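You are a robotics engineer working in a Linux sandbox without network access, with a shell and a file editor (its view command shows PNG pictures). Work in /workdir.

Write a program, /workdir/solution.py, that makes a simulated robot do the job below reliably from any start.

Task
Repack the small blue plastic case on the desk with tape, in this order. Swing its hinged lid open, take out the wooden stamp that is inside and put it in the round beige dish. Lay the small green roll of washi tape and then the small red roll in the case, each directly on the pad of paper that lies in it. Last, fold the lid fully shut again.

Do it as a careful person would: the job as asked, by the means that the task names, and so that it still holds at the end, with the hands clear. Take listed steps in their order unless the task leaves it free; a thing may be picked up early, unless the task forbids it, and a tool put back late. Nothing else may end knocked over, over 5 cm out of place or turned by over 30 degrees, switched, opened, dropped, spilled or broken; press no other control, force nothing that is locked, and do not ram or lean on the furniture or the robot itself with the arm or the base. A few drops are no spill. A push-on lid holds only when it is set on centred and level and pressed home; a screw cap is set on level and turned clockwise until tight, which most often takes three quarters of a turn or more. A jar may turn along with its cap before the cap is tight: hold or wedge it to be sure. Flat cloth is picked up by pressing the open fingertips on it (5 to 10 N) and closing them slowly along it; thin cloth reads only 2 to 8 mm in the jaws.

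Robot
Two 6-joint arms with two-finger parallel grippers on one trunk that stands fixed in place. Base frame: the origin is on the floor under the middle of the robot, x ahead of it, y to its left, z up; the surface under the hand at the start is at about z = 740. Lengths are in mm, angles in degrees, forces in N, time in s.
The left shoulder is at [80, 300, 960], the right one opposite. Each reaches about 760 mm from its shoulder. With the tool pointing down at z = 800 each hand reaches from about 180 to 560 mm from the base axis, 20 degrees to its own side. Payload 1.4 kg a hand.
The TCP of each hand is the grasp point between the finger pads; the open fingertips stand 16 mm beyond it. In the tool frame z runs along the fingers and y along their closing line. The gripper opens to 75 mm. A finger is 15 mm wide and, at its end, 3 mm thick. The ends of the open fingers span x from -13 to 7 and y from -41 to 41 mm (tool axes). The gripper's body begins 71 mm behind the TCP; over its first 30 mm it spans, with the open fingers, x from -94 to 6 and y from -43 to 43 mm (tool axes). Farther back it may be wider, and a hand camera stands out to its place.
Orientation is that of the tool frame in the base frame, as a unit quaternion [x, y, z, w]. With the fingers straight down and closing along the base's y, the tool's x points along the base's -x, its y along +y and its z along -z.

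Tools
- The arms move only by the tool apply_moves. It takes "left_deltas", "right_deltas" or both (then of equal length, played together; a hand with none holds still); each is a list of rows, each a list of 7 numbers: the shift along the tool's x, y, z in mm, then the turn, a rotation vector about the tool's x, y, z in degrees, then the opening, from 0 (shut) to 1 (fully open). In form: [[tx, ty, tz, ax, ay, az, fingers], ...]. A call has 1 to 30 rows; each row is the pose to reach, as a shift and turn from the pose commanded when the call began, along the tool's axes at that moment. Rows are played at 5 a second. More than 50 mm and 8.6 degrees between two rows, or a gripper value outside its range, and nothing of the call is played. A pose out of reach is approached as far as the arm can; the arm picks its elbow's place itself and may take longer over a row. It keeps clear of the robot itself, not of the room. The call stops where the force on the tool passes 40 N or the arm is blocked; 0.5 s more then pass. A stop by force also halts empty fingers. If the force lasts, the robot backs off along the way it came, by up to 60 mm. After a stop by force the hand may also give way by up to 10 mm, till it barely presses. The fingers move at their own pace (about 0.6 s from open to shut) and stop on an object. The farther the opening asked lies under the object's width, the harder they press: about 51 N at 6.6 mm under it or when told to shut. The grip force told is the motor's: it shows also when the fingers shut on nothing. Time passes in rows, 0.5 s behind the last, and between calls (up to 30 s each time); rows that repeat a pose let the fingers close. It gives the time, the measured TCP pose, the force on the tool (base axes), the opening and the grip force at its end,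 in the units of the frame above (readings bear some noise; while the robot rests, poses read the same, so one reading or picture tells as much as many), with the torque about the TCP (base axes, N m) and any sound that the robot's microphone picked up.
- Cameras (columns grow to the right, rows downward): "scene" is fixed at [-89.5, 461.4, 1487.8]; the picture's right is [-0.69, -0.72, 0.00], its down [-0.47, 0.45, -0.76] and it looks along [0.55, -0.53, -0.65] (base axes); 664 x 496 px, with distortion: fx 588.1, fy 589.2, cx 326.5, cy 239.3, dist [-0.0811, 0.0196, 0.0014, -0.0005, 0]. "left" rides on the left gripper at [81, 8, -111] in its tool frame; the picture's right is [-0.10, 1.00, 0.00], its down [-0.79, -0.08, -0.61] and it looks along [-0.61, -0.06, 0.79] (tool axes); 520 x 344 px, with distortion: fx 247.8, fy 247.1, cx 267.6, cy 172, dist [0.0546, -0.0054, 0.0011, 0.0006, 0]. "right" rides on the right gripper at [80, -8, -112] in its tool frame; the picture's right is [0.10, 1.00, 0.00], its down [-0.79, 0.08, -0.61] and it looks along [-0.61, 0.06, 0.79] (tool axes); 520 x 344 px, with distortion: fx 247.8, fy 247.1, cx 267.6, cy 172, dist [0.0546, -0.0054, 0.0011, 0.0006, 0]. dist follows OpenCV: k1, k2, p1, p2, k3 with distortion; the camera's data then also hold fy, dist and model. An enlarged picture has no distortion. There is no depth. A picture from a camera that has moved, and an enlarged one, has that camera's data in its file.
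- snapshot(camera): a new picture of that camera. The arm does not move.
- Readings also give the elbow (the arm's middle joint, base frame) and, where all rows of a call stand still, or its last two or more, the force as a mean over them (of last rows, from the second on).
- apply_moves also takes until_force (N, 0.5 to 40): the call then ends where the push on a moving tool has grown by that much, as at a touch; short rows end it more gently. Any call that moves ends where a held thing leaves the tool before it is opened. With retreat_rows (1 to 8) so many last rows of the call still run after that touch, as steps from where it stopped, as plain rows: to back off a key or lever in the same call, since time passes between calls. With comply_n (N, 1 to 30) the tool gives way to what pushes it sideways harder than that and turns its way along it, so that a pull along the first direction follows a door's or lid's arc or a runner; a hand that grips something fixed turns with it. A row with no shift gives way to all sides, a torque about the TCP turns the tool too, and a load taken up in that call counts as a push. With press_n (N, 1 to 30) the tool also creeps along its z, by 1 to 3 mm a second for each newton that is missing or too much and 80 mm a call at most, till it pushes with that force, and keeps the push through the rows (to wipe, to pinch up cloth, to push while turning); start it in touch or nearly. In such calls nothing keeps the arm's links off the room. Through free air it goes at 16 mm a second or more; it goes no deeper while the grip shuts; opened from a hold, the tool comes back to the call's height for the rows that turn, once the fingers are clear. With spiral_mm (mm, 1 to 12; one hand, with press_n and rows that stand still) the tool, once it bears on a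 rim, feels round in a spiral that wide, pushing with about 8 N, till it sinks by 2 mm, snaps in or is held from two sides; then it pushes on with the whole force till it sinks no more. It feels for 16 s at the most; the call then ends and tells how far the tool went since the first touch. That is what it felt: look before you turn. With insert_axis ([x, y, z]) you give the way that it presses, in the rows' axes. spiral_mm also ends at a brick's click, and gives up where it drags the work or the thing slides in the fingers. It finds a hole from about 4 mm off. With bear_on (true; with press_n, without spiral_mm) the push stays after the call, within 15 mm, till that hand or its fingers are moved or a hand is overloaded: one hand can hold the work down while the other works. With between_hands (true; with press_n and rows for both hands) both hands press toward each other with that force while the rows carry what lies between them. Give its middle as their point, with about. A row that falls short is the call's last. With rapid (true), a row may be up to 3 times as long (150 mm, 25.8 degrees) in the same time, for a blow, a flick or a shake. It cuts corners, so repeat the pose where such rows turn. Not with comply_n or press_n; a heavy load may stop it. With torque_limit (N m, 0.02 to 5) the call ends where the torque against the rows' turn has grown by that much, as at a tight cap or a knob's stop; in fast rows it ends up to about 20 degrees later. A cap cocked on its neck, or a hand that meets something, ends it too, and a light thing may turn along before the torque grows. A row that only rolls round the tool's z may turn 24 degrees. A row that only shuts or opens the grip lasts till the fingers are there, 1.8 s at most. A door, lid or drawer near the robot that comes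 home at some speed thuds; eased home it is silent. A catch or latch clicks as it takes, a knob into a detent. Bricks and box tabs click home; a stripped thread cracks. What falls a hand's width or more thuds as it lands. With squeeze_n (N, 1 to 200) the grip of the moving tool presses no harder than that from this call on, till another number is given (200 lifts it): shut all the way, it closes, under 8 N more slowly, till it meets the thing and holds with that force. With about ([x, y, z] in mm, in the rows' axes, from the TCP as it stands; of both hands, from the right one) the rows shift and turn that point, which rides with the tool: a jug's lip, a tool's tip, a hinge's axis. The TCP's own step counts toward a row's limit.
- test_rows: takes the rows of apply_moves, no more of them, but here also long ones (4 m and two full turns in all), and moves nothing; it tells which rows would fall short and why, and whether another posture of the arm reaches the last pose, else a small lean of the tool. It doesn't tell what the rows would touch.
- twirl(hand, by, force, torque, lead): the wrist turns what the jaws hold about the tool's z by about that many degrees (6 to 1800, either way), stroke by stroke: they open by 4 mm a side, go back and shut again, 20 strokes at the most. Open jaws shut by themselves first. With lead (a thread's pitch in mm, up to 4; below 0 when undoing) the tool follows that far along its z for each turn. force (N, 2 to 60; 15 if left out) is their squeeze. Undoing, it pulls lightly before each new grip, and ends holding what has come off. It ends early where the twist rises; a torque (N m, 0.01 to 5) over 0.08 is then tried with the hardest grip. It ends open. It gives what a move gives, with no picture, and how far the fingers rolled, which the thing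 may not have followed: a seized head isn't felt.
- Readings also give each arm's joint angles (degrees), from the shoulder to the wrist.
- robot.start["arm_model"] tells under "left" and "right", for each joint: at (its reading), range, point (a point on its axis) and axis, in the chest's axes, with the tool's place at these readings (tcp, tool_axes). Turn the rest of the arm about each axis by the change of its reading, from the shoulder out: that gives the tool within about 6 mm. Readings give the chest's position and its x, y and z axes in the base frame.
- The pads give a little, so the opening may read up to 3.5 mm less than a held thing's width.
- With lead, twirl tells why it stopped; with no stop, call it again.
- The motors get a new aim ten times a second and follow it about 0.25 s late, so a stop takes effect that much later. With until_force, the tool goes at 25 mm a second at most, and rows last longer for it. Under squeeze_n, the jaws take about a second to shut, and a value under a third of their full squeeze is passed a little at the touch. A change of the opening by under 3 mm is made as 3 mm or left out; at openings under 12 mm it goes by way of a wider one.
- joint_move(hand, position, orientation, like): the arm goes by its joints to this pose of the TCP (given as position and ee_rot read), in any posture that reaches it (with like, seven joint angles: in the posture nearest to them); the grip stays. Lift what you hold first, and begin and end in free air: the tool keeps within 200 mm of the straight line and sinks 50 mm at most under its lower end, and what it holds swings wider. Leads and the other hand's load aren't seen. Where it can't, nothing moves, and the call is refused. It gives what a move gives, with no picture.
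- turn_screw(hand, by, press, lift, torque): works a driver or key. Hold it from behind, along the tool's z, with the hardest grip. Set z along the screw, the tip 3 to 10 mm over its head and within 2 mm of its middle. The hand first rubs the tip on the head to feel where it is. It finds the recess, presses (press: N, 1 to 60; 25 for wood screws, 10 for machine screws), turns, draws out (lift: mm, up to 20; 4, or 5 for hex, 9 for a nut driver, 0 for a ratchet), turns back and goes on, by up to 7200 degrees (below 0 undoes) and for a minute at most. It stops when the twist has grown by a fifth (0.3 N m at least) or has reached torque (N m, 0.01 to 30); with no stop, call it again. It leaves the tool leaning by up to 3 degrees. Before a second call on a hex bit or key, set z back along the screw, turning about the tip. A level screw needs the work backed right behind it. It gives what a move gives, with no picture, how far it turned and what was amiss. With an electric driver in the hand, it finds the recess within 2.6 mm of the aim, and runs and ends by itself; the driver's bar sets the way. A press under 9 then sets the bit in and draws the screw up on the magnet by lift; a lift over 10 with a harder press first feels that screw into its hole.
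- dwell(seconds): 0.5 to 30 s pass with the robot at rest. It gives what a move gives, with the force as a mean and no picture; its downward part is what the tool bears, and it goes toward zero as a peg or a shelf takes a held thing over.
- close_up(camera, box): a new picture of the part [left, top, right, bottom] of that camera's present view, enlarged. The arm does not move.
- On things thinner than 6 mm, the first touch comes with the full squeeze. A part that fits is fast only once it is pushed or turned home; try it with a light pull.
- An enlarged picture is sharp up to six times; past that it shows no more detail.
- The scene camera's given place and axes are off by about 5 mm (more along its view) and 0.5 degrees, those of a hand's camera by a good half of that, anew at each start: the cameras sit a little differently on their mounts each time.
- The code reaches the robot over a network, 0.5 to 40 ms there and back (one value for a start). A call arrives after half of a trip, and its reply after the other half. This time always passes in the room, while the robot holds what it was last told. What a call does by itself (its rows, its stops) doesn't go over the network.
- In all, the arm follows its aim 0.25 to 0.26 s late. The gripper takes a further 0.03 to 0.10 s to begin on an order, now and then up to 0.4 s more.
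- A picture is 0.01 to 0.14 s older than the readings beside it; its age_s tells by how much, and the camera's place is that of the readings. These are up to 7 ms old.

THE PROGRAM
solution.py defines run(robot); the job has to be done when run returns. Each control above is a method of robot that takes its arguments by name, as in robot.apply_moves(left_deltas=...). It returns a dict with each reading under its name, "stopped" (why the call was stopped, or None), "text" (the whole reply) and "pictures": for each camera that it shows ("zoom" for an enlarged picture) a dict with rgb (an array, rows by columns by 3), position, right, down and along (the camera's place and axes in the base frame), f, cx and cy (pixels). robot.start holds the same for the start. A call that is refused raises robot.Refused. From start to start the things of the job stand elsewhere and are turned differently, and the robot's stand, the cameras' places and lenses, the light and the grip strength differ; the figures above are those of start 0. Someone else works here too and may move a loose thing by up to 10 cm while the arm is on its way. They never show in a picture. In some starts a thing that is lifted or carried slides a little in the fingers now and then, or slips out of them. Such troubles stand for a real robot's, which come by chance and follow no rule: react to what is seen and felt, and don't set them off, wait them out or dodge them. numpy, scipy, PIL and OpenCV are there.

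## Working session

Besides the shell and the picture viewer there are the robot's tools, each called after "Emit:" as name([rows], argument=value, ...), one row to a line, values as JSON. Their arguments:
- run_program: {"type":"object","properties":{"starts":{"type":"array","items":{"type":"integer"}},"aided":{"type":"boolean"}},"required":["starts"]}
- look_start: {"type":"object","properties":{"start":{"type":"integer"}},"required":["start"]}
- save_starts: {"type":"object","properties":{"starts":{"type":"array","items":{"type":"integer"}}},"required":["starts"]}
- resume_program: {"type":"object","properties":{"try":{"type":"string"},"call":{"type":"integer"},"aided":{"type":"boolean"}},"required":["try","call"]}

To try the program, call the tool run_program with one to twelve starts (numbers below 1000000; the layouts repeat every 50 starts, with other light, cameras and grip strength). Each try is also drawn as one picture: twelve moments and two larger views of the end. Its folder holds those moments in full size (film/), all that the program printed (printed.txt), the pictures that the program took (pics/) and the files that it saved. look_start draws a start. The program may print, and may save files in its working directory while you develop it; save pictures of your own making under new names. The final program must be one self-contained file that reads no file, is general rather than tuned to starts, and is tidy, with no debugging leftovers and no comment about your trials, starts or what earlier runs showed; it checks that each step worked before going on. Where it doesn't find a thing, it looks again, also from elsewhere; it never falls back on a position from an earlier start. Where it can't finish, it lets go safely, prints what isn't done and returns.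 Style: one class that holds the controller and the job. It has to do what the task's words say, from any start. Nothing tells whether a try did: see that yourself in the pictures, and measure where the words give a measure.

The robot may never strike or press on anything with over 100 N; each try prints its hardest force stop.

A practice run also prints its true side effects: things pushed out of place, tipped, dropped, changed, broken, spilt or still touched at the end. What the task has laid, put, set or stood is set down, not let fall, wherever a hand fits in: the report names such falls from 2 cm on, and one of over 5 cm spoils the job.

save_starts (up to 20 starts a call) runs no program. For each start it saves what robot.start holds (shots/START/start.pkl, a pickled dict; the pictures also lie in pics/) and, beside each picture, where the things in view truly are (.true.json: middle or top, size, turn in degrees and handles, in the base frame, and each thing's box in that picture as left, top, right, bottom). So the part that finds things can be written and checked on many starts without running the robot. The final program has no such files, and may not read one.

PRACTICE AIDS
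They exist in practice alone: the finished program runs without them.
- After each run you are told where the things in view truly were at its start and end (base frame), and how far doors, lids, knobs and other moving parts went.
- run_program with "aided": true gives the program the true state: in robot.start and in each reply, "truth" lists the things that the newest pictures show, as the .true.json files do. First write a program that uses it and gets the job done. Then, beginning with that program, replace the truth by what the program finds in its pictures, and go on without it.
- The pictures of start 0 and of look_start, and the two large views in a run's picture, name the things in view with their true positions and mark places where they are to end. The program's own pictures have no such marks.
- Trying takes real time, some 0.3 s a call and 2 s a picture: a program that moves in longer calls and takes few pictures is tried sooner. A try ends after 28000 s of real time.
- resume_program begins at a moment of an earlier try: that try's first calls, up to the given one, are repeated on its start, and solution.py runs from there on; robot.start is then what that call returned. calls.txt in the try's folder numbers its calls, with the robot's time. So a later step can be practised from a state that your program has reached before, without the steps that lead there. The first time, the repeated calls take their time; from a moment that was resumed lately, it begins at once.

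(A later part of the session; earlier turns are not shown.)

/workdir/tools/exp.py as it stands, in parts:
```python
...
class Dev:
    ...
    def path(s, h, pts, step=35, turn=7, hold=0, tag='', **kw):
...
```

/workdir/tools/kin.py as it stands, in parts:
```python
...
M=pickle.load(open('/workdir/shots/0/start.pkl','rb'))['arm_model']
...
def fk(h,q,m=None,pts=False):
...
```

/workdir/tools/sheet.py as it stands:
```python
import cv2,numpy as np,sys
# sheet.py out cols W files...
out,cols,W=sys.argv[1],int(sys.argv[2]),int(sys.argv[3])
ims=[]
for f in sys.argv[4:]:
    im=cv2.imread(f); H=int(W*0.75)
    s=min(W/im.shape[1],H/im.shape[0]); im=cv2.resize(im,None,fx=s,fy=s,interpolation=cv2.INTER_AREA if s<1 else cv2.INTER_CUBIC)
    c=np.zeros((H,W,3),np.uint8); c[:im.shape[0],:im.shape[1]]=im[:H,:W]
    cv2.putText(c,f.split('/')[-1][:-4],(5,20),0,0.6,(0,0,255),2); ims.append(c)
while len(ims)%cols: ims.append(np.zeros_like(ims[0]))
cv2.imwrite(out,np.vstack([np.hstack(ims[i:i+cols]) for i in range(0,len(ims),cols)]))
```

```bash
cd /workdir; cat runs/025_start0/out.txt | grep -v -E '^(left|chest)' | cut -c1-330; python3 - <<'EOF'
import json
print(json.dumps(json.load(open('/workdir/shots/1/pics/000_scene.true.json')))[:1500])
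EOF
```

```text
{'left': array([-7.46,  2.37,  0.33]), 'right': array([-2.7 ,  0.95, -2.48])}
 r 2.8 cmd [295. -30. 870.] err [-0.8 -4.6  0.5] F [-2.0, -3.1, -0.6] w 75.0 0.1 lid -0.0 [482.0, 20.0, 797.0] [0.0, 1.0, 0.0]
      at [-115.8  -54.6  130.5] want [-115  -50  130]
calib [-2.71 -8.25 -3.3   0.73  1.11 -0.84] 240
[array([ -53., -164.,    7.]), array([ 112., -266.,    7.])]
 r 4.7 cmd [ 360. -136.  823.] err [ 2.8 -1.8  0.3] F [-4.2, -1.5, 0.4] w 0.0 36.8 lid -0.0 [482.0, 20.0, 797.0] [0.0, 1.0, 0.0]
      at [ -50.2 -165.8   80.3] want [ -53. -164.   80.]
 r 6.0 cmd [ 360. -136.  783.] err [ 3.  -0.4  3.9] F [-0.3, -0.2, 1.1] w 0.0 36.9 lid -0.0 [482.0, 20.0, 797.0] [0.0, 1.0, 0.0]
settle r 6.9 cmd [ 357. -135.  779.] err [ 3.4 -1.4  4. ] F [0.2, 0.2, 1.7] w 0.0 37.2 lid -0.0 [482.0, 20.0, 797.0] [0.0, 1.0, 0.0]
      at [ -52.6 -164.9   40.1] want [ -53. -164.   40.]
 r 8.0 cmd [ 360. -136.  763.] err [ 2.4 -0.6  2.9] F [-0.9, 0.4, 0.8] w 0.0 37.3 lid -0.0 [482.0, 20.0, 797.0] [0.0, 1.0, 0.0]
settle r 8.9 cmd [ 357. -135.  760.] err [ 4.2 -1.   3.3] F [0.9, -0.2, 2.5] w 0.0 37.1 lid -0.0 [482.0, 20.0, 797.0] [0.0, 1.0, 0.0]
      at [ -51.2 -164.3   20.4] want [ -53. -164.   20.]
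open 15 r 10.3 cmd [ 357. -135.  760.] err [ 3.9 -1.   3.4] F [0.5, -1.7, 1.8] w 14.8 0.0 lid -0.0 [482.0, 20.0, 797.0] [0.0, 1.0, 0.0]
open 22 r 11.8 cmd [ 357. -135.  760.] err [ 3.3 -0.9  3.5] F [-0.6, -0.7, 2.4] w 22.4 0.1 lid -0.0 [482.0, 20.0, 797.0] [0.0, 1.0, 0.0]
open 26 r 12.9 cmd [ 357. -135.  760.] err [ 3.4 -1.2  3.5] F [-1.0, -1.1, 2.7] w 22.4 0.1 lid -0.0 [482.0, 20.0, 797.0] [0.0, 1.0, 0.0]
open 28 r 18.8 cmd [ 357. -135.  760.] err [ 3.3 -0.8  3.7] F [-0.6, -0.8, 3.0] w 22.6 0.0 lid -0.0 [482.0, 20.0, 797.0] [0.0, 1.0, 0.0]
open 32 r 24.7 cmd [ 357. -135.  760.] err [ 3.5 -0.9  3.8] F [-0.4, -1.3, 4.0] w 22.8 0.0 lid -0.0 [482.0, 20.0, 797.0] [0.0, 1.0, 0.0]
open 34 r 30.7 cmd [ 357. -135.  760.] err [ 3.6 -0.7  4. ] F [-1.7, -1.0, 3.3] w 23.0 0.0 lid -0.0 [482.0, 20.0, 797.0] [0.0, 1.0, 0.0]
open 45 r 36.6 cmd [ 357. -135.  760.] err [ 3.4 -0.6  4.5] F [-0.4, -0.9, 3.9] w 23.2 0.1 lid -0.0 [482.0, 20.0, 797.0] [0.0, 1.0, 0.0]
 r 38.1 cmd [ 357. -135.  760.] err [ 2.7 -0.5  3.5] F [-1.1, -0.6, 2.1] w 0.0 36.8 lid -0.0 [482.0, 20.0, 797.0] [0.0, 1.0, 0.0]
 r 39.4 cmd [ 357. -135.  840.] err [-1.2 -3.9 -4.2] F [0.5, -0.1, -2.0] w 0.0 37.2 lid -0.0 [482.0, 20.0, 797.0] [0.0, 1.0, 0.0]
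 r 40.9 cmd [ 473. -102.  823.] err [-4.  -1.9  3.1] F [-4.5, -2.4, 0.1] w 0.0 37.0 lid -0.0 [482.0, 20.0, 797.0] [0.0, 1.0, 0.0]
      at [  56.  -131.9   83.1] want [  60 -130   80]
 r 42.3 cmd [ 473. -102.  763.] err [1.2 2.1 5.6] F [0.9, 0.7, 1.8] w 0.0 37.2 lid -0.0 [482.0, 20.0, 797.0] [0.0, 1.0, 0.0]
settle r 43.2 cmd [ 472. -104.  758.] err [1.  2.3 6.8] F [-0.4, -0.3, 2.3] w 0.0 37.3 lid -0.0 [482.0, 20.0, 797.0] [0.0, 1.0, 0.0]
      at [  59.8 -129.7   21.2] want [  60 -130   20]
t: 46.7
right_position: [484.8, -96.9, 754.3]
right_ee_rot: [-0.1, 0.986, 0.004, 0.133]
right_force: [-15.2, -5.5, 25.4]
right_mean force: [-14.87, -6.25, 15.91]
right_still pressing with: 30
right_moment: [0.03, 0.1, -0.06]
right_width: 0.0
right_grip_force: 36.9
right_joint angles: [26.0, 52.9, 0.0, 79.5, 33.0, 94.8, 13.9]
right_elbow: [266.9, -199.1, 1119.0]
right joints allow a turn about the tool's z of: [100.0, -130.0]
the right forearm leant on something, up to 13 N
t: 50.2
right_position: [485.1, -96.5, 753.5]
right_ee_rot: [-0.102, 0.987, 0.001, 0.127]
right_force: [-15.8, -6.2, 28.3]
right_mean force: [-17.27, -6.23, 27.59]
right_still pressing with: 30
right_moment: [0.0, 0.12, -0.11]
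right_width: 0.0
right_grip_force: 37.0
right_joint angles: [26.0, 53.8, 0.0, 77.9, 34.5, 94.8, 13.6]
right_elbow: [269.0, -197.9, 1116.0]
right joints allow a turn about the tool's z of: [100.0, -130.0]
the right forearm leant on something, up to 14 N
t: 53.7
right_position: [485.1, -96.5, 753.4]
right_ee_rot: [-0.102, 0.987, 0.001, 0.126]
right_force: [-17.2, -6.2, 28.1]
right_mean force: [-16.87, -6.32, 28.78]
right_still pressing with: 30
right_moment: [0.03, 0.17, -0.07]
right_width: 0.0
right_grip_force: 37.4
right_joint angles: [26.0, 53.8, 0.0, 77.9, 34.6, 94.8, 13.6]
right_elbow: [269.9, -198.1, 1116.2]
right joints allow a turn about the tool's z of: [100.0, -130.0]
the right forearm leant on something, up to 10 N
t: 57.2
right_position: [485.1, -96.5, 753.4]
right_ee_rot: [-0.102, 0.987, 0.001, 0.126]
right_force: [-17.4, -6.4, 29.6]
right_mean force: [-16.87, -6.1, 28.8]
right_still pressing with: 30
right_moment: [0.03, 0.19, -0.07]
right_width: 0.0
right_grip_force: 37.4
right_joint angles: [26.0, 53.9, 0.0, 77.9, 34.6, 94.8, 13.6]
right_elbow: [269.9, -198.1, 1116.2]
right joints allow a turn about the tool's z of: [100.0, -130.0]
the right forearm leant on something, up to 11 N
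t: 58.8
right_position: [485.1, -96.5, 753.4]
right_ee_rot: [-0.102, 0.987, 0.001, 0.126]
right_force: [-16.9, -5.6, 28.2]
right_mean force: [-16.73, -6.11, 29.04]
right_still pressing with: 30
right_moment: [0.01, 0.15, -0.09]
right_width: 0.0
right_grip_force: 36.8
right_joint angles: [26.0, 53.9, 0.0, 77.9, 34.6, 94.8, 13.6]
right_elbow: [269.9, -198.1, 1116.2]
the right forearm leant on something, up to 10 N
t: 60.5
right_position: [484.3, -89.9, 753.8]
right_ee_rot: [-0.101, 0.987, 0.013, 0.122]
right_force: [-14.2, -4.3, 29.5]
right_mean force: [-14.89, -4.06, 29.12]
right_still pressing with: 30
right_moment: [-0.17, 0.17, -0.1]
right_width: 15.0
right_grip_force: 0.6
right_joint angles: [26.2, 54.3, 0.0, 77.0, 35.1, 93.4, 14.1]
right_elbow: [269.9, -195.8, 1114.0]
right joints allow a turn about the tool's z of: [100.0, -130.0]
the right forearm leant on something, up to 11 N
t: 61.6
right_position: [482.9, -90.4, 758.0]
right_ee_rot: [-0.099, 0.983, 0.025, 0.152]
right_force: [4.4, 3.5, 6.6]
right_moment: [-0.12, 0.14, 0.05]
right_width: 14.8
right_grip_force: 0.1
right_joint angles: [26.2, 50.3, 0.0, 84.0, 28.2, 93.4, 14.3]
right_elbow: [259.9, -201.0, 1129.0]
right joints allow a turn about the tool's z of: [100.0, -130.0]
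the right forearm leant on something, up to 6 N
{"time_s": 0.0, "things": [{"name": "autumn leaves project case lid", "centre": [459.0, 20.0, 798.0], "handles": [[384.0, 20.0, 798.0]], "moves": "turns", "axis": [0.0, 1.0, 0.0], "pivot": [532.0, 20.0, 797.0], "now": -0.0, "shut_open": [0.0, 170.0], "box": [250, 237, 326, 292]}, {"name": "rubber stamp", "centre": [460.0, 20.0, 771.0], "size": [50.0, 36.0, 30.0], "yaw": -180.0, "tilt": 0, "foot_top_z": [756.0, 786.0], "box": [275, 267, 302, 287]}, {"name": "sorting dish", "centre": [430.0, 244.0, 758.0], "size": [96.0, 94.0, 36.0], "yaw": -64.0, "tilt": 0, "foot_top_z": [740.0, 776.0], "box": [264, 367, 313, 401]}, {"name": "washi tape", "centre": [390.0, -263.0, 747.0], "size": [48.0, 48.0, 15.0], "yaw": -9.0, "tilt": 0, "foot_top_z": [740.0, 755.0], "box": [325, 175, 344, 195]}, {"name": "paper pad", "centre": [460.0, 20.0, 750.0], "size": [130.0, 110.0, 12.0], "yaw": -90.0, "tilt": 0, "foot_top_z": [744.0, 756.0], "box": [261, 254, 318, 292]}, {"name": "washi tape", "centre": [535.0, -223.0, 747.0], "size": [48.0, 48.0, 15.0], "yaw": 105.0, "tilt": 0, "foot_top_z": [740.0, 755.0], "box": [261, 183, 282, 202]}, {"name": "class card", "centre": [400.0, -380.0, 741.0], "size": [105.0, 148.0, 2.0], "yaw": -180.0, "tilt": 0, "foot_top_z": [740.0, 742.0], "box": [311, 129, 358, 174]}, {"name": "sequin packet", "centre": [536.0, 435.0, 875.0], "size": [118.0, 168.0, 29.0], "yaw": 179.0, "tilt": 0, "foot_top_z": [861.0, 890.0], "box": [156, 403, 249, 504]}, {"name": "sequin packet
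```

View /workdir/runs/025_start0/film.png

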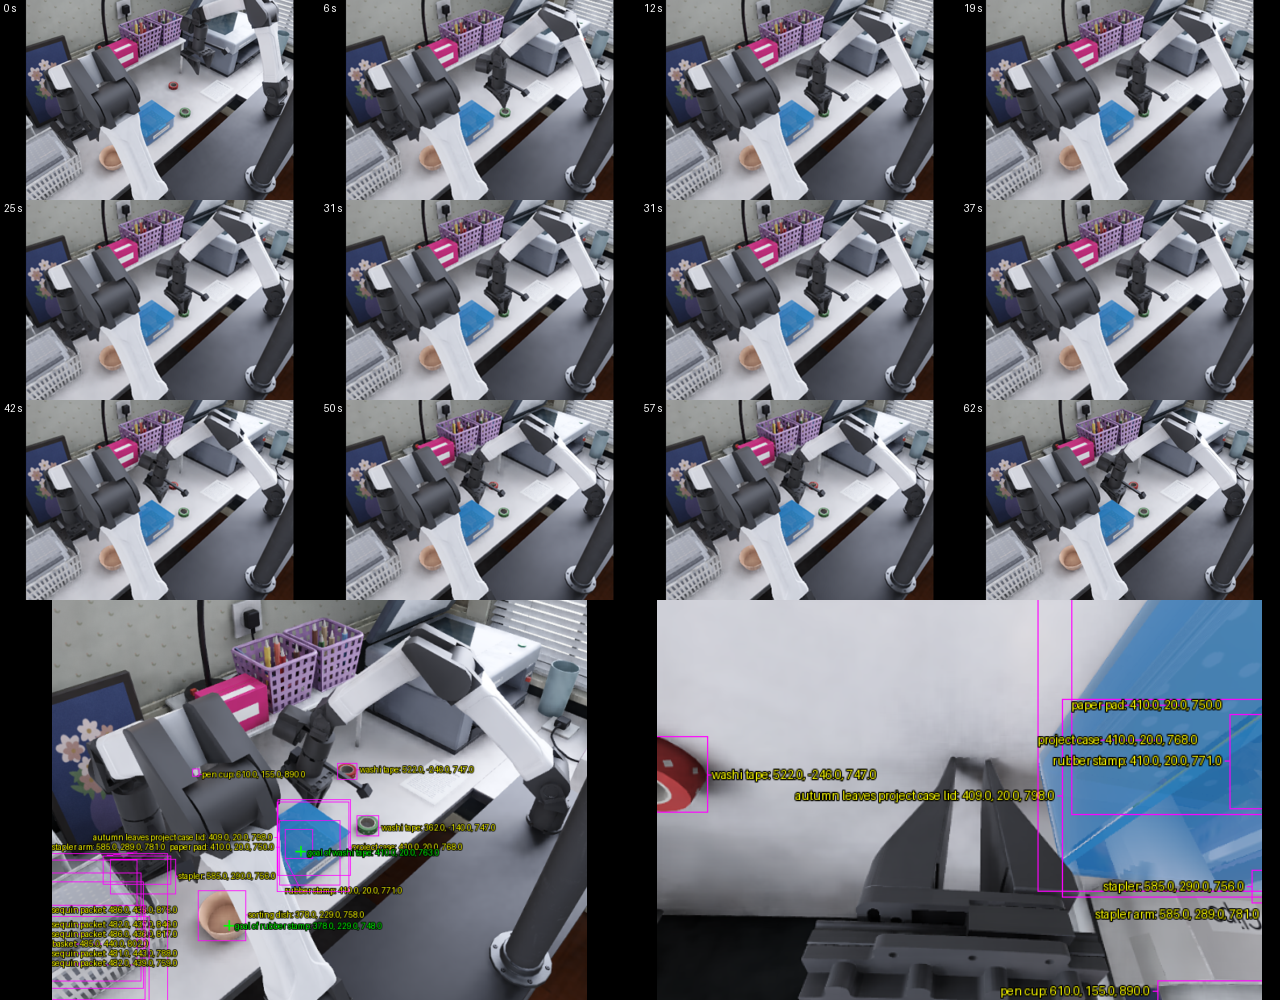

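```bash
cd /workdir; ls runs/025_start0 runs/025_start0/film; cat runs/025_start0/calls.txt | tail -12; python3 tools/sheet.py view/a.png 2 800 runs/025_start0/film/$(ls runs/025_start0/film | sed -n 1p) runs/025_start0/film/$(ls runs/025_start0/film | sed -n 9p) runs/025_start0/film/$(ls runs/025_start0/film | sed -n 10p) runs/025_start0/film/$(ls runs/025_start0/film | sed -n 12p); grep -l "leant" runs/*/out.txt runs/*/printed.txt; grep -h "leant" runs/0[01]*/out.txt runs/02[0-4]*/out.txt | cut -c1-260 | head -20
cat > solution.py <<'EOF'
def run(robot):
    for i in range(8): robot.dwell(seconds=30)
EOF
```

```text
runs/025_start0:
calls.txt
film
film.png
log.pkl
out.txt
pics
printed.txt
solution.py

runs/025_start0/film:
00_0s.png
01_6s.png
02_12s.png
03_19s.png
04_25s.png
05_31s.png
06_31s.png
07_37s.png
08_42s.png
09_50s.png
10_57s.png
11_62s.png
17 38.1 s apply_moves
18 39.4 s apply_moves
19 40.9 s apply_moves
20 42.3 s apply_moves
21 43.2 s apply_moves
22 46.7 s apply_moves
23 50.2 s apply_moves
24 53.7 s apply_moves
25 57.2 s apply_moves
26 58.8 s dwell
27 60.5 s apply_moves
28 61.6 s apply_moves
runs/025_start0/out.txt
```

View /workdir/view/a.png

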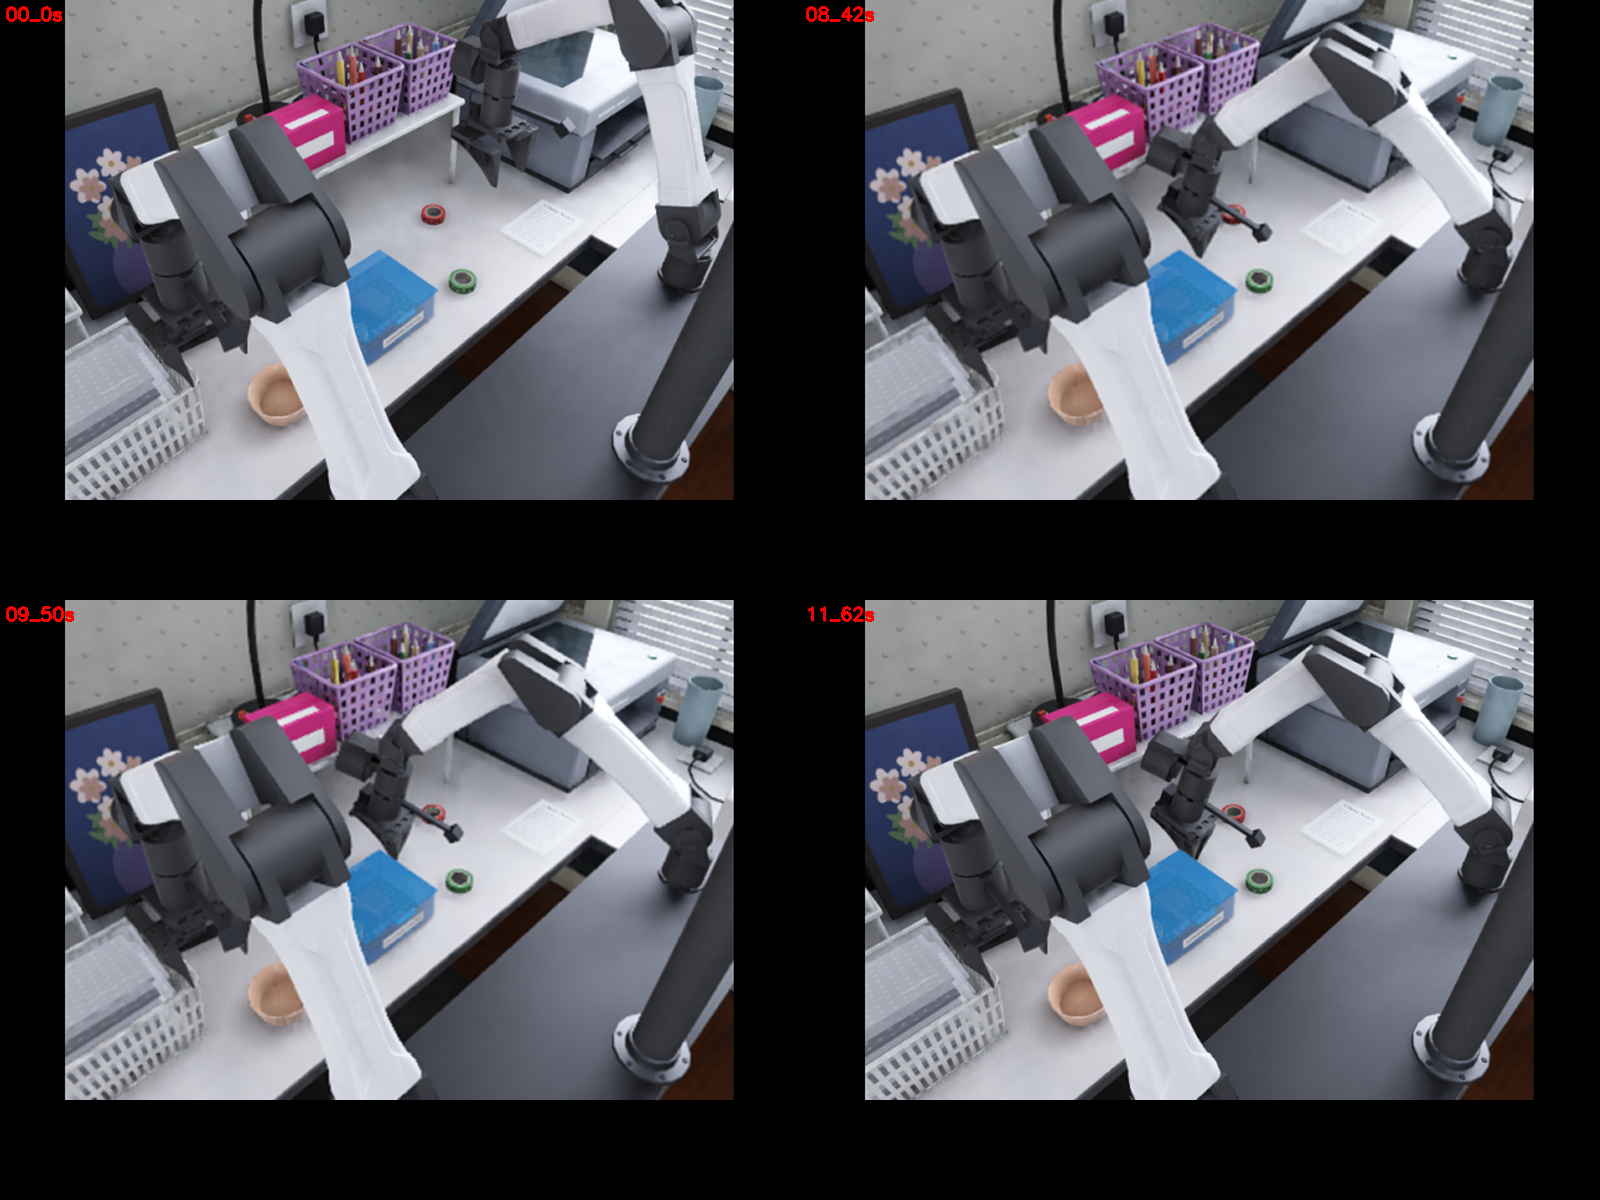

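Emit:
run_program(starts=[0], aided=true)

```text
start 0: the program ran to its end; ended at 244 s after 8 calls; force stops 0; side effects: none; picture: runs/026_start0/film.png
truly, at the start (base frame, mm): autumn leaves project case lid middle [409.0, 20.0, 798.0], turned to -0.0 degrees (shut 0.0, open 170.0); rubber stamp middle [410.0, 20.0, 771.0], turned -180.0 degrees; sorting dish middle [378.0, 229.0, 758.0], turned -152.0 degrees; washi tape middle [357.0, -144.0, 747.0], turned 161.0 degrees; paper pad middle [410.0, 20.0, 750.0], turned -90.0 degrees; washi tape middle [522.0, -246.0, 747.0], turned 97.0 degrees; sequin packet middle [486.0, 435.0, 875.0], turned 179.0 degrees; sequin packet middle [482.0, 437.0, 846.0], turned 180.0 degrees; class card middle [350.0, -380.0, 741.0], turned -180.0 degrees; sequin packet middle [486.0, 436.0, 817.0], turned 178.0 degrees; basket middle [485.0, 440.0, 802.0], turned -90.0 degrees; sequin packet middle [481.0, 443.0, 788.0], turned -179.0 degrees; sequin packet middle [482.0, 439.0, 759.0], turned -178.0 degrees; stapler arm middle [585.0, 289.0, 781.0], turned to -0.0 degrees (shut 0.0, open 9.0); stapler middle [585.0, 290.0, 756.0], turned -100.0 degrees; gel pen middle [616.0, -336.0, 1006.0], turned -177.0 degrees
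truly, at the end (base frame, mm): autumn leaves project case lid middle [409.0, 20.0, 798.0], turned to -0.0 degrees (shut 0.0, open 170.0); rubber stamp middle [410.0, 20.0, 771.0], turned -180.0 degrees; sorting dish middle [378.0, 229.0, 758.0], turned -152.0 degrees; washi tape middle [357.0, -144.0, 747.0], turned 161.0 degrees; paper pad middle [410.0, 20.0, 750.0], turned -90.0 degrees; washi tape middle [522.0, -246.0, 747.0], turned 97.0 degrees; sequin packet middle [486.0, 435.0, 875.0], turned 179.0 degrees; sequin packet middle [482.0, 437.0, 846.0], turned 180.0 degrees; class card middle [350.0, -380.0, 741.0], turned -180.0 degrees; sequin packet middle [486.0, 436.0, 817.0], turned 178.0 degrees; basket middle [485.0, 440.0, 802.0], turned -90.0 degrees; sequin packet middle [481.0, 443.0, 788.0], turned -179.0 degrees; sequin packet middle [482.0, 439.0, 759.0], turned -178.0 degrees; stapler arm middle [585.0, 289.0, 781.0], turned to -0.0 degrees (shut 0.0, open 9.0); stapler middle [585.0, 290.0, 756.0], turned -100.0 degrees; gel pen middle [616.0, -336.0, 1006.0], turned -177.0 degrees
truly, parts that move: autumn leaves project case lid turns from 0 (shut) to 170 (open) degrees: -0 at the start, -0 to -0 on the way, -0 at the end; stapler arm turns from 0 (shut) to 9 (open) degrees: -0 at the start, -0 to -0 on the way, -0 at the end
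```

```bash
cd /workdir; cat > /tmp/w.py <<'EOF'
import sys; sys.path.insert(0,'tools')
from kin import *
import cv2,pickle
for h in('right',):
    m=M[h]; T=np.array(m['tool_axes']).T
    for j in J: print(j,m['at'][j],m['point'][j],m['axis'][j],'tool',T.T@(np.array(m['point'][j])-m['tcp']),T.T@np.array(m['axis'][j]))
L=pickle.load(open('runs/025_start0/log.pkl','rb'))
p=L[0][1]['pictures']['scene']
def K(p): return np.array([[p['f'],0,p['cx']],[0,p.get('fy',p['f']),p['cy']],[0,0,1.]])
def proj(p,X):
    Rc=np.array([p['right'],p['down'],p['along']]).T
    c=(np.array(X,float).reshape(-1,3)-p['position'])@Rc
    return cv2.projectPoints(c,np.zeros(3),np.zeros(3),K(p),np.array(p['dist'],float))[0].reshape(-1,2)
out=[]
for f,t in(('00_0s',0),('04_25s',24.7),('08_42s',42.3),('10_57s',57.2)):
    rep=min([r for _,r in L if 'right_joint angles' in r],key=lambda r:abs(r['t']-t))
    q=np.array(rep['right_joint angles'])[J]; tp,R=fk('right',q); q5=q.copy(); q5[4]=90;q5[5]=0; tp5,R5=fk('right',q5)
    im=cv2.imread(f'runs/025_start0/film/{f}.png'); s=4; u0=proj(p,tp+R@[-44,0,-150])[0].astype(int)-[90,90]; u0=np.maximum(u0,0)
    im=cv2.resize(im[u0[1]:u0[1]+180,u0[0]:u0[0]+180],None,fx=s,fy=s,interpolation=cv2.INTER_CUBIC); im=np.clip(im*1.6,0,255).astype(np.uint8)
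    def P(X): return tuple(((proj(p,X)[0]-u0+.5)*s).astype(int))
    for a in fk('right',q,pts=True): cv2.circle(im,P(a),4,(0,0,255),-1)
    cv2.circle(im,P(tp),4,(0,255,0),-1)
    for x in range(-160,1,20):
        for z in range(-280,-139,20): cv2.circle(im,P(tp5+R5@[x,0,z]),2,(0,255,255) if (x%100 and z%100) else (255,0,255),-1)
    out.append(cv2.resize(im,(720,720)))
cv2.imwrite('view/a.png',np.vstack([np.hstack(out[:2]),np.hstack(out[2:])]))
EOF
python3 /tmp/w.py
```

```text
0 -0.26 [60.0, -300.0, -40.9] [0.0, 0.0, 1.0] tool [337.6   2.8 -35.9] [-0. -0. -1.]
1 26.73 [80.0, -300.1, 0.0] [0.0045, 1.0, 0.0] tool [317.4   2.4 -76.7] [-0.  1. -0.]
3 93.35 [198.7, -300.6, 235.8] [0.0045, 1.0, 0.0] tool [ 197.8    0.6 -312.1] [-0.  1. -0.]
4 59.71 [440.8, -301.7, 164.9] [0.0045, 1.0, 0.0] tool [ -44.    -0.4 -240.2] [-0.  1. -0.]
5 90.29 [480.6, -301.9, 91.1] [-1.0, 0.0045, -0.0038] tool [ -83.5   -0.2 -166.3] [ 1.  0. -0.]
6 -0.31 [441.2, -301.9, 55.6] [0.0038, -0.0051, -1.0] tool [ -44.    -0.  -130.9] [ 0. -0.  1.]
```

View /workdir/view/a.png

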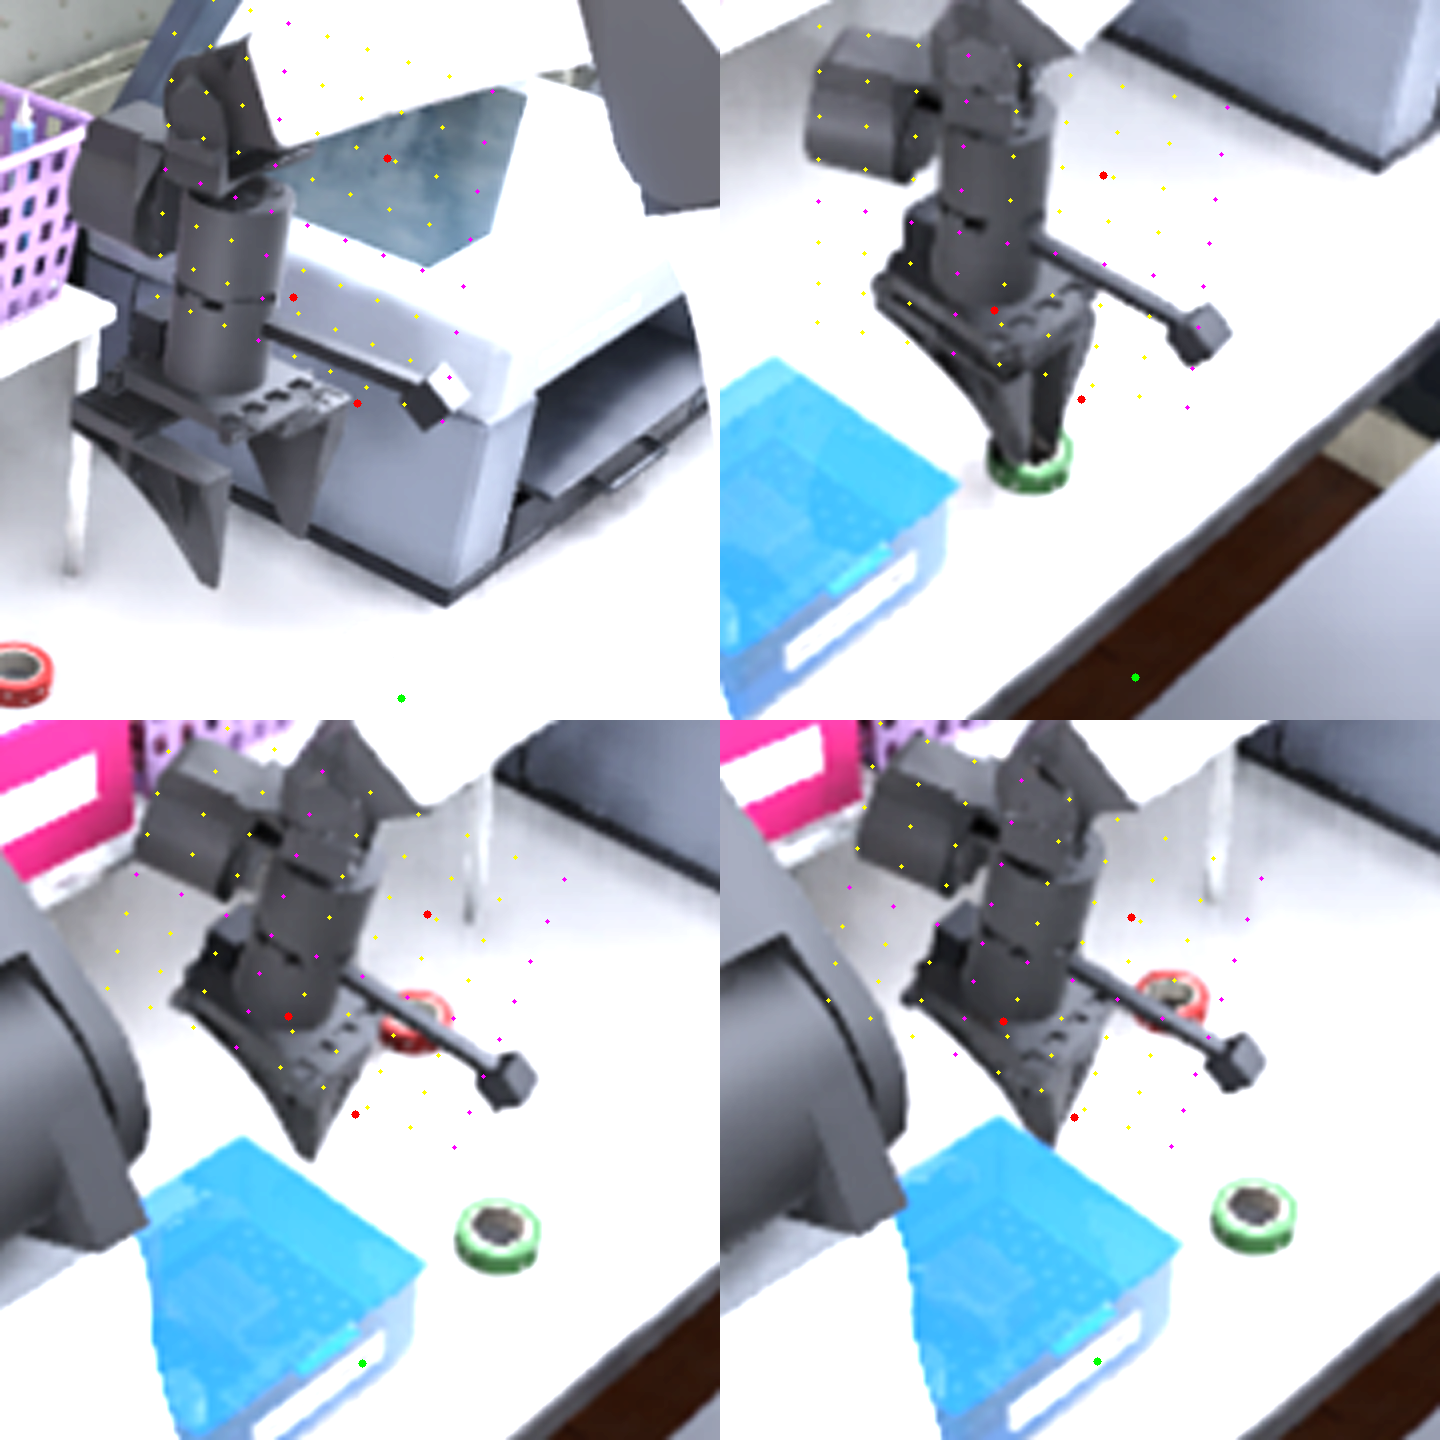

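```bash
cd /workdir; cat > /tmp/fr.py <<'EOF'
import sys; sys.path.insert(0,'tools')
from kin import *
import pickle,glob
np.set_printoptions(precision=2)
def ikn(h,m,p,R,q):
    from scipy.optimize import least_squares
    def f(q):
        a,B=fk(h,q,m); return np.r_[a-p,200*Rot.from_matrix(B@R.T).as_rotvec()]
    return least_squares(f,q).x
for run in ['006_start0','006_start4','006_start21','024_start7','022_start19','022_start5','020_start1','025_start0']:
    L=pickle.load(open(f'runs/{run}/log.pkl','rb')); S=L[0][1]
    for h in('left','right'):
        m=S['arm_model'][h]; prev=np.array(S[h+'_joint angles'])[J]; E=[];Dq=[];dis=[];Q=[];pc=None
        for tag,r in L[1:]:
            if 'cmd' not in r or r['stopped']: continue
            q=np.array(r[h+'_joint angles'])[J]; p=np.array(r[h+'_position']); R=Rot.from_quat(r[h+'_ee_rot']).as_matrix()
            qm=ikn(h,m,p,R,q); dis.append(np.linalg.norm(fk(h,q,m)[0]-p)); qc=ikn(h,m,*r['cmd'][h],q)
            if np.linalg.norm(r['cmd'][h][0]-p)<11 and np.abs(q-prev).max()>1: E.append(qc-qm); Dq.append(q-prev); Q.append(q)
            prev=q
        if len(E)<4: continue
        E,Dq=np.array(E),np.array(Dq); out=[]
        for j in range(6):
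            ok=np.abs(Dq[:,j])>.6
            if ok.sum()<3: out.append('      -      '); continue
            A=np.c_[np.sign(Dq[ok,j]),np.ones(ok.sum())]; c=np.linalg.lstsq(A,E[ok,j],rcond=None)[0]; out.append(f'{c[0]:.2f},{c[1]:+.2f}±{np.std(E[ok,j]-A@c):.2f}')
        print(run,h[0],len(E),f'fk {np.max(dis):.1f}',' | '.join(out))
EOF
python3 /tmp/fr.py; cat tools/bundle1.py
```

```text
006_start0 l 11 fk 0.7 0.16,-0.09±0.11 | 0.30,+0.13±0.39 | 0.28,-0.20±0.45 | 0.21,-0.07±0.36 | 0.25,+0.06±0.14 | 0.29,+0.01±0.12
006_start0 r 11 fk 0.7 0.24,+0.10±0.10 | 0.39,+0.08±0.46 | 0.29,-0.15±0.52 | 0.43,+0.11±0.38 | 0.43,+0.01±0.18 | 0.16,+0.03±0.22
006_start4 l 11 fk 0.6 0.29,+0.03±0.09 | 0.65,+0.03±0.20 | 0.47,-0.09±0.24 | 0.25,+0.05±0.41 | 0.41,+0.08±0.13 | 0.37,-0.07±0.14
006_start4 r 11 fk 0.6 0.25,+0.03±0.08 | 0.64,-0.04±0.18 | 0.58,-0.04±0.31 | 0.29,+0.08±0.46 | 0.34,+0.00±0.13 | 0.29,+0.02±0.14
006_start21 l 11 fk 0.7 0.17,-0.03±0.14 | 0.61,-0.12±0.32 | 0.43,-0.07±0.47 | 0.27,+0.14±0.50 | 0.29,-0.11±0.13 | 0.24,-0.09±0.15
006_start21 r 11 fk 0.7 0.25,-0.01±0.17 | 0.19,+0.22±0.59 | 0.26,-0.13±0.50 | 0.13,-0.05±0.41 | 0.35,+0.11±0.21 | 0.25,-0.07±0.17
024_start7 r 44 fk 0.8 0.19,-0.00±0.09 | 0.73,+0.14±0.29 | 0.39,-0.39±0.34 | 0.29,+0.12±0.37 | 0.40,+0.08±0.25 | 0.32,-0.01±0.16
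022_start19 r 41 fk 1.0 0.15,-0.01±0.22 | 0.68,+0.19±0.34 | 0.34,-0.17±0.38 | 0.53,+0.17±0.60 | 0.29,+0.09±0.53 | 0.32,+0.15±0.28
022_start5 l 5 fk 0.7 0.20,-0.09±0.09 | 0.27,+0.35±0.19 | 0.63,-0.03±0.07 | -0.01,-0.14±0.43 |       -       | 0.31,-0.05±0.06
022_start5 r 6 fk 0.8 0.16,-0.08±0.07 | 0.60,+0.07±0.15 | 0.41,-0.13±0.30 | 0.51,-0.04±0.16 | 0.27,+0.12±0.19 | 0.33,+0.16±0.14
020_start1 l 6 fk 0.7       -       | 0.13,+0.62±0.09 | 0.58,-0.19±0.09 | -0.13,-0.20±0.55 |       -       |       -      
020_start1 r 6 fk 0.7 0.14,-0.13±0.02 | 0.47,+0.59±0.39 | 0.12,-0.18±0.34 | 0.56,-0.22±0.20 | 0.30,-0.07±0.18 | 0.36,-0.08±0.12
025_start0 r 7 fk 0.8       -       | 0.31,+0.37±0.39 | 0.19,-0.44±0.36 | 0.21,+0.15±0.17 | 0.29,+0.07±0.00 | 0.29,+0.14±0.13
import sys; sys.path.insert(0,'/workdir/tools')
from fit1 import *
import kin
ALL=pickle.load(open('view/all.pkl','rb'))
good=[a for i,a in enumerate(ALL) if i%10 in (1,2,3,4,7,8) and i!=57]
m=dict(M0); keys=[k for k in m if k not in('lz0',)]
for it in range(3):
    fits=[]
    for run,h,p,tcp,c,x,obs,mv in good:
        T=pics(run)[0][1]['truth']; ex=extras(T); x,q,obs,res,S,E=fitpic(p,tcp,c,m,ex); p=dict(p); p['R']=Rc(p); fits.append((p,tcp,c,x,obs,ex))
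    def f(v):
        mm=dict(m); mm.update(zip(keys,v[:len(keys)])); cp=case_parts(mm); out=[(v[:len(keys)]-[M0[k] for k in keys])/2]
        for i,(p,tcp,c,x,obs,ex) in enumerate(fits):
            parts=[a+c for a in cp]+[e[1] for e in ex]; q=moved(p,tcp,v[len(keys)+6*i:][:6])
            S=np.vstack([parts[k][I]*(1-T[:,None])+parts[k][J]*T[:,None] for k,I,J,T,e,n in obs]); E=np.vstack([o[4] for o in obs]); N=np.vstack([o[5] for o in obs])
            out.append(((pj(q,S)-E)*N).sum(1))
        return np.concatenate(out)
    v0=np.r_[[m[k] for k in keys],np.concatenate([a[3] for a in fits])]
    from scipy.sparse import lil_matrix
    n=[sum(len(o[1]) for o in a[4]) for a in fits]; Sp=lil_matrix((len(keys)+sum(n),len(v0))); Sp[:,:len(keys)]=1; r=len(keys)
    for i,k in enumerate(n): Sp[r:r+k,len(keys)+6*i:len(keys)+6*i+6]=1; r+=k
    s=least_squares(f,v0,loss='cauchy',f_scale=.5,jac_sparsity=Sp,max_nfev=30,x_scale='jac'); m.update(zip(keys,s.x[:len(keys)])); print({k:round(float(v),1) for k,v in m.items()},np.median(abs(s.fun)))
X=s.x[len(keys):].reshape(-1,6)
for key in sorted(set(a[:2] for a in good)):
    idx=[i for i,a in enumerate(good) if a[:2]==key]; h=key[1]
    Q=[np.array(good[i][7][h+'_joint angles'])[kin.J] for i in idx]
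    def g(d):
        o=[]
        for i,q in zip(idx,Q):
            a,A=kin.fk(h,q); b,B=kin.fk(h,q+d[:6]); o.append(np.r_[b-a+A@d[6:9]-X[i,:3],3*(Rot.from_matrix(B@A.T).as_rotvec(degrees=True)-X[i,3:])])
        return np.r_[np.concatenate(o),d[:6]/2,d[6:]/2]
    t=least_squares(g,np.zeros(9)); print(key,t.x)
    for i,r in zip(idx,t.fun[:-9].reshape(-1,6)): print('     ',X[i],r/[1,1,1,3,3,3])
```

```bash
cd /workdir; ls runs/006_start4/pics | head -40; python3 tools/sheet.py view/a.png 4 480 shots/{1,4,7}/pics/000_{scene,left,right}.png $(ls runs/006_start4/pics/*.png | sed -n '5,11p')
```

```text
000_left.json
000_left.png
000_right.json
000_right.png
000_scene.json
000_scene.png
002_right.json
002_right.png
004_right.json
004_right.png
007_right.json
007_right.png
009_right.json
009_right.png
011_right.json
011_right.png
014_right.json
014_right.png
016_right.json
016_right.png
018_right.json
018_right.png
021_right.json
021_right.png
023_right.json
023_right.png
027_left.json
027_left.png
029_left.json
029_left.png
031_left.json
031_left.png
033_left.json
033_left.png
036_left.json
036_left.png
038_left.json
038_left.png
040_left.json
040_left.png
```

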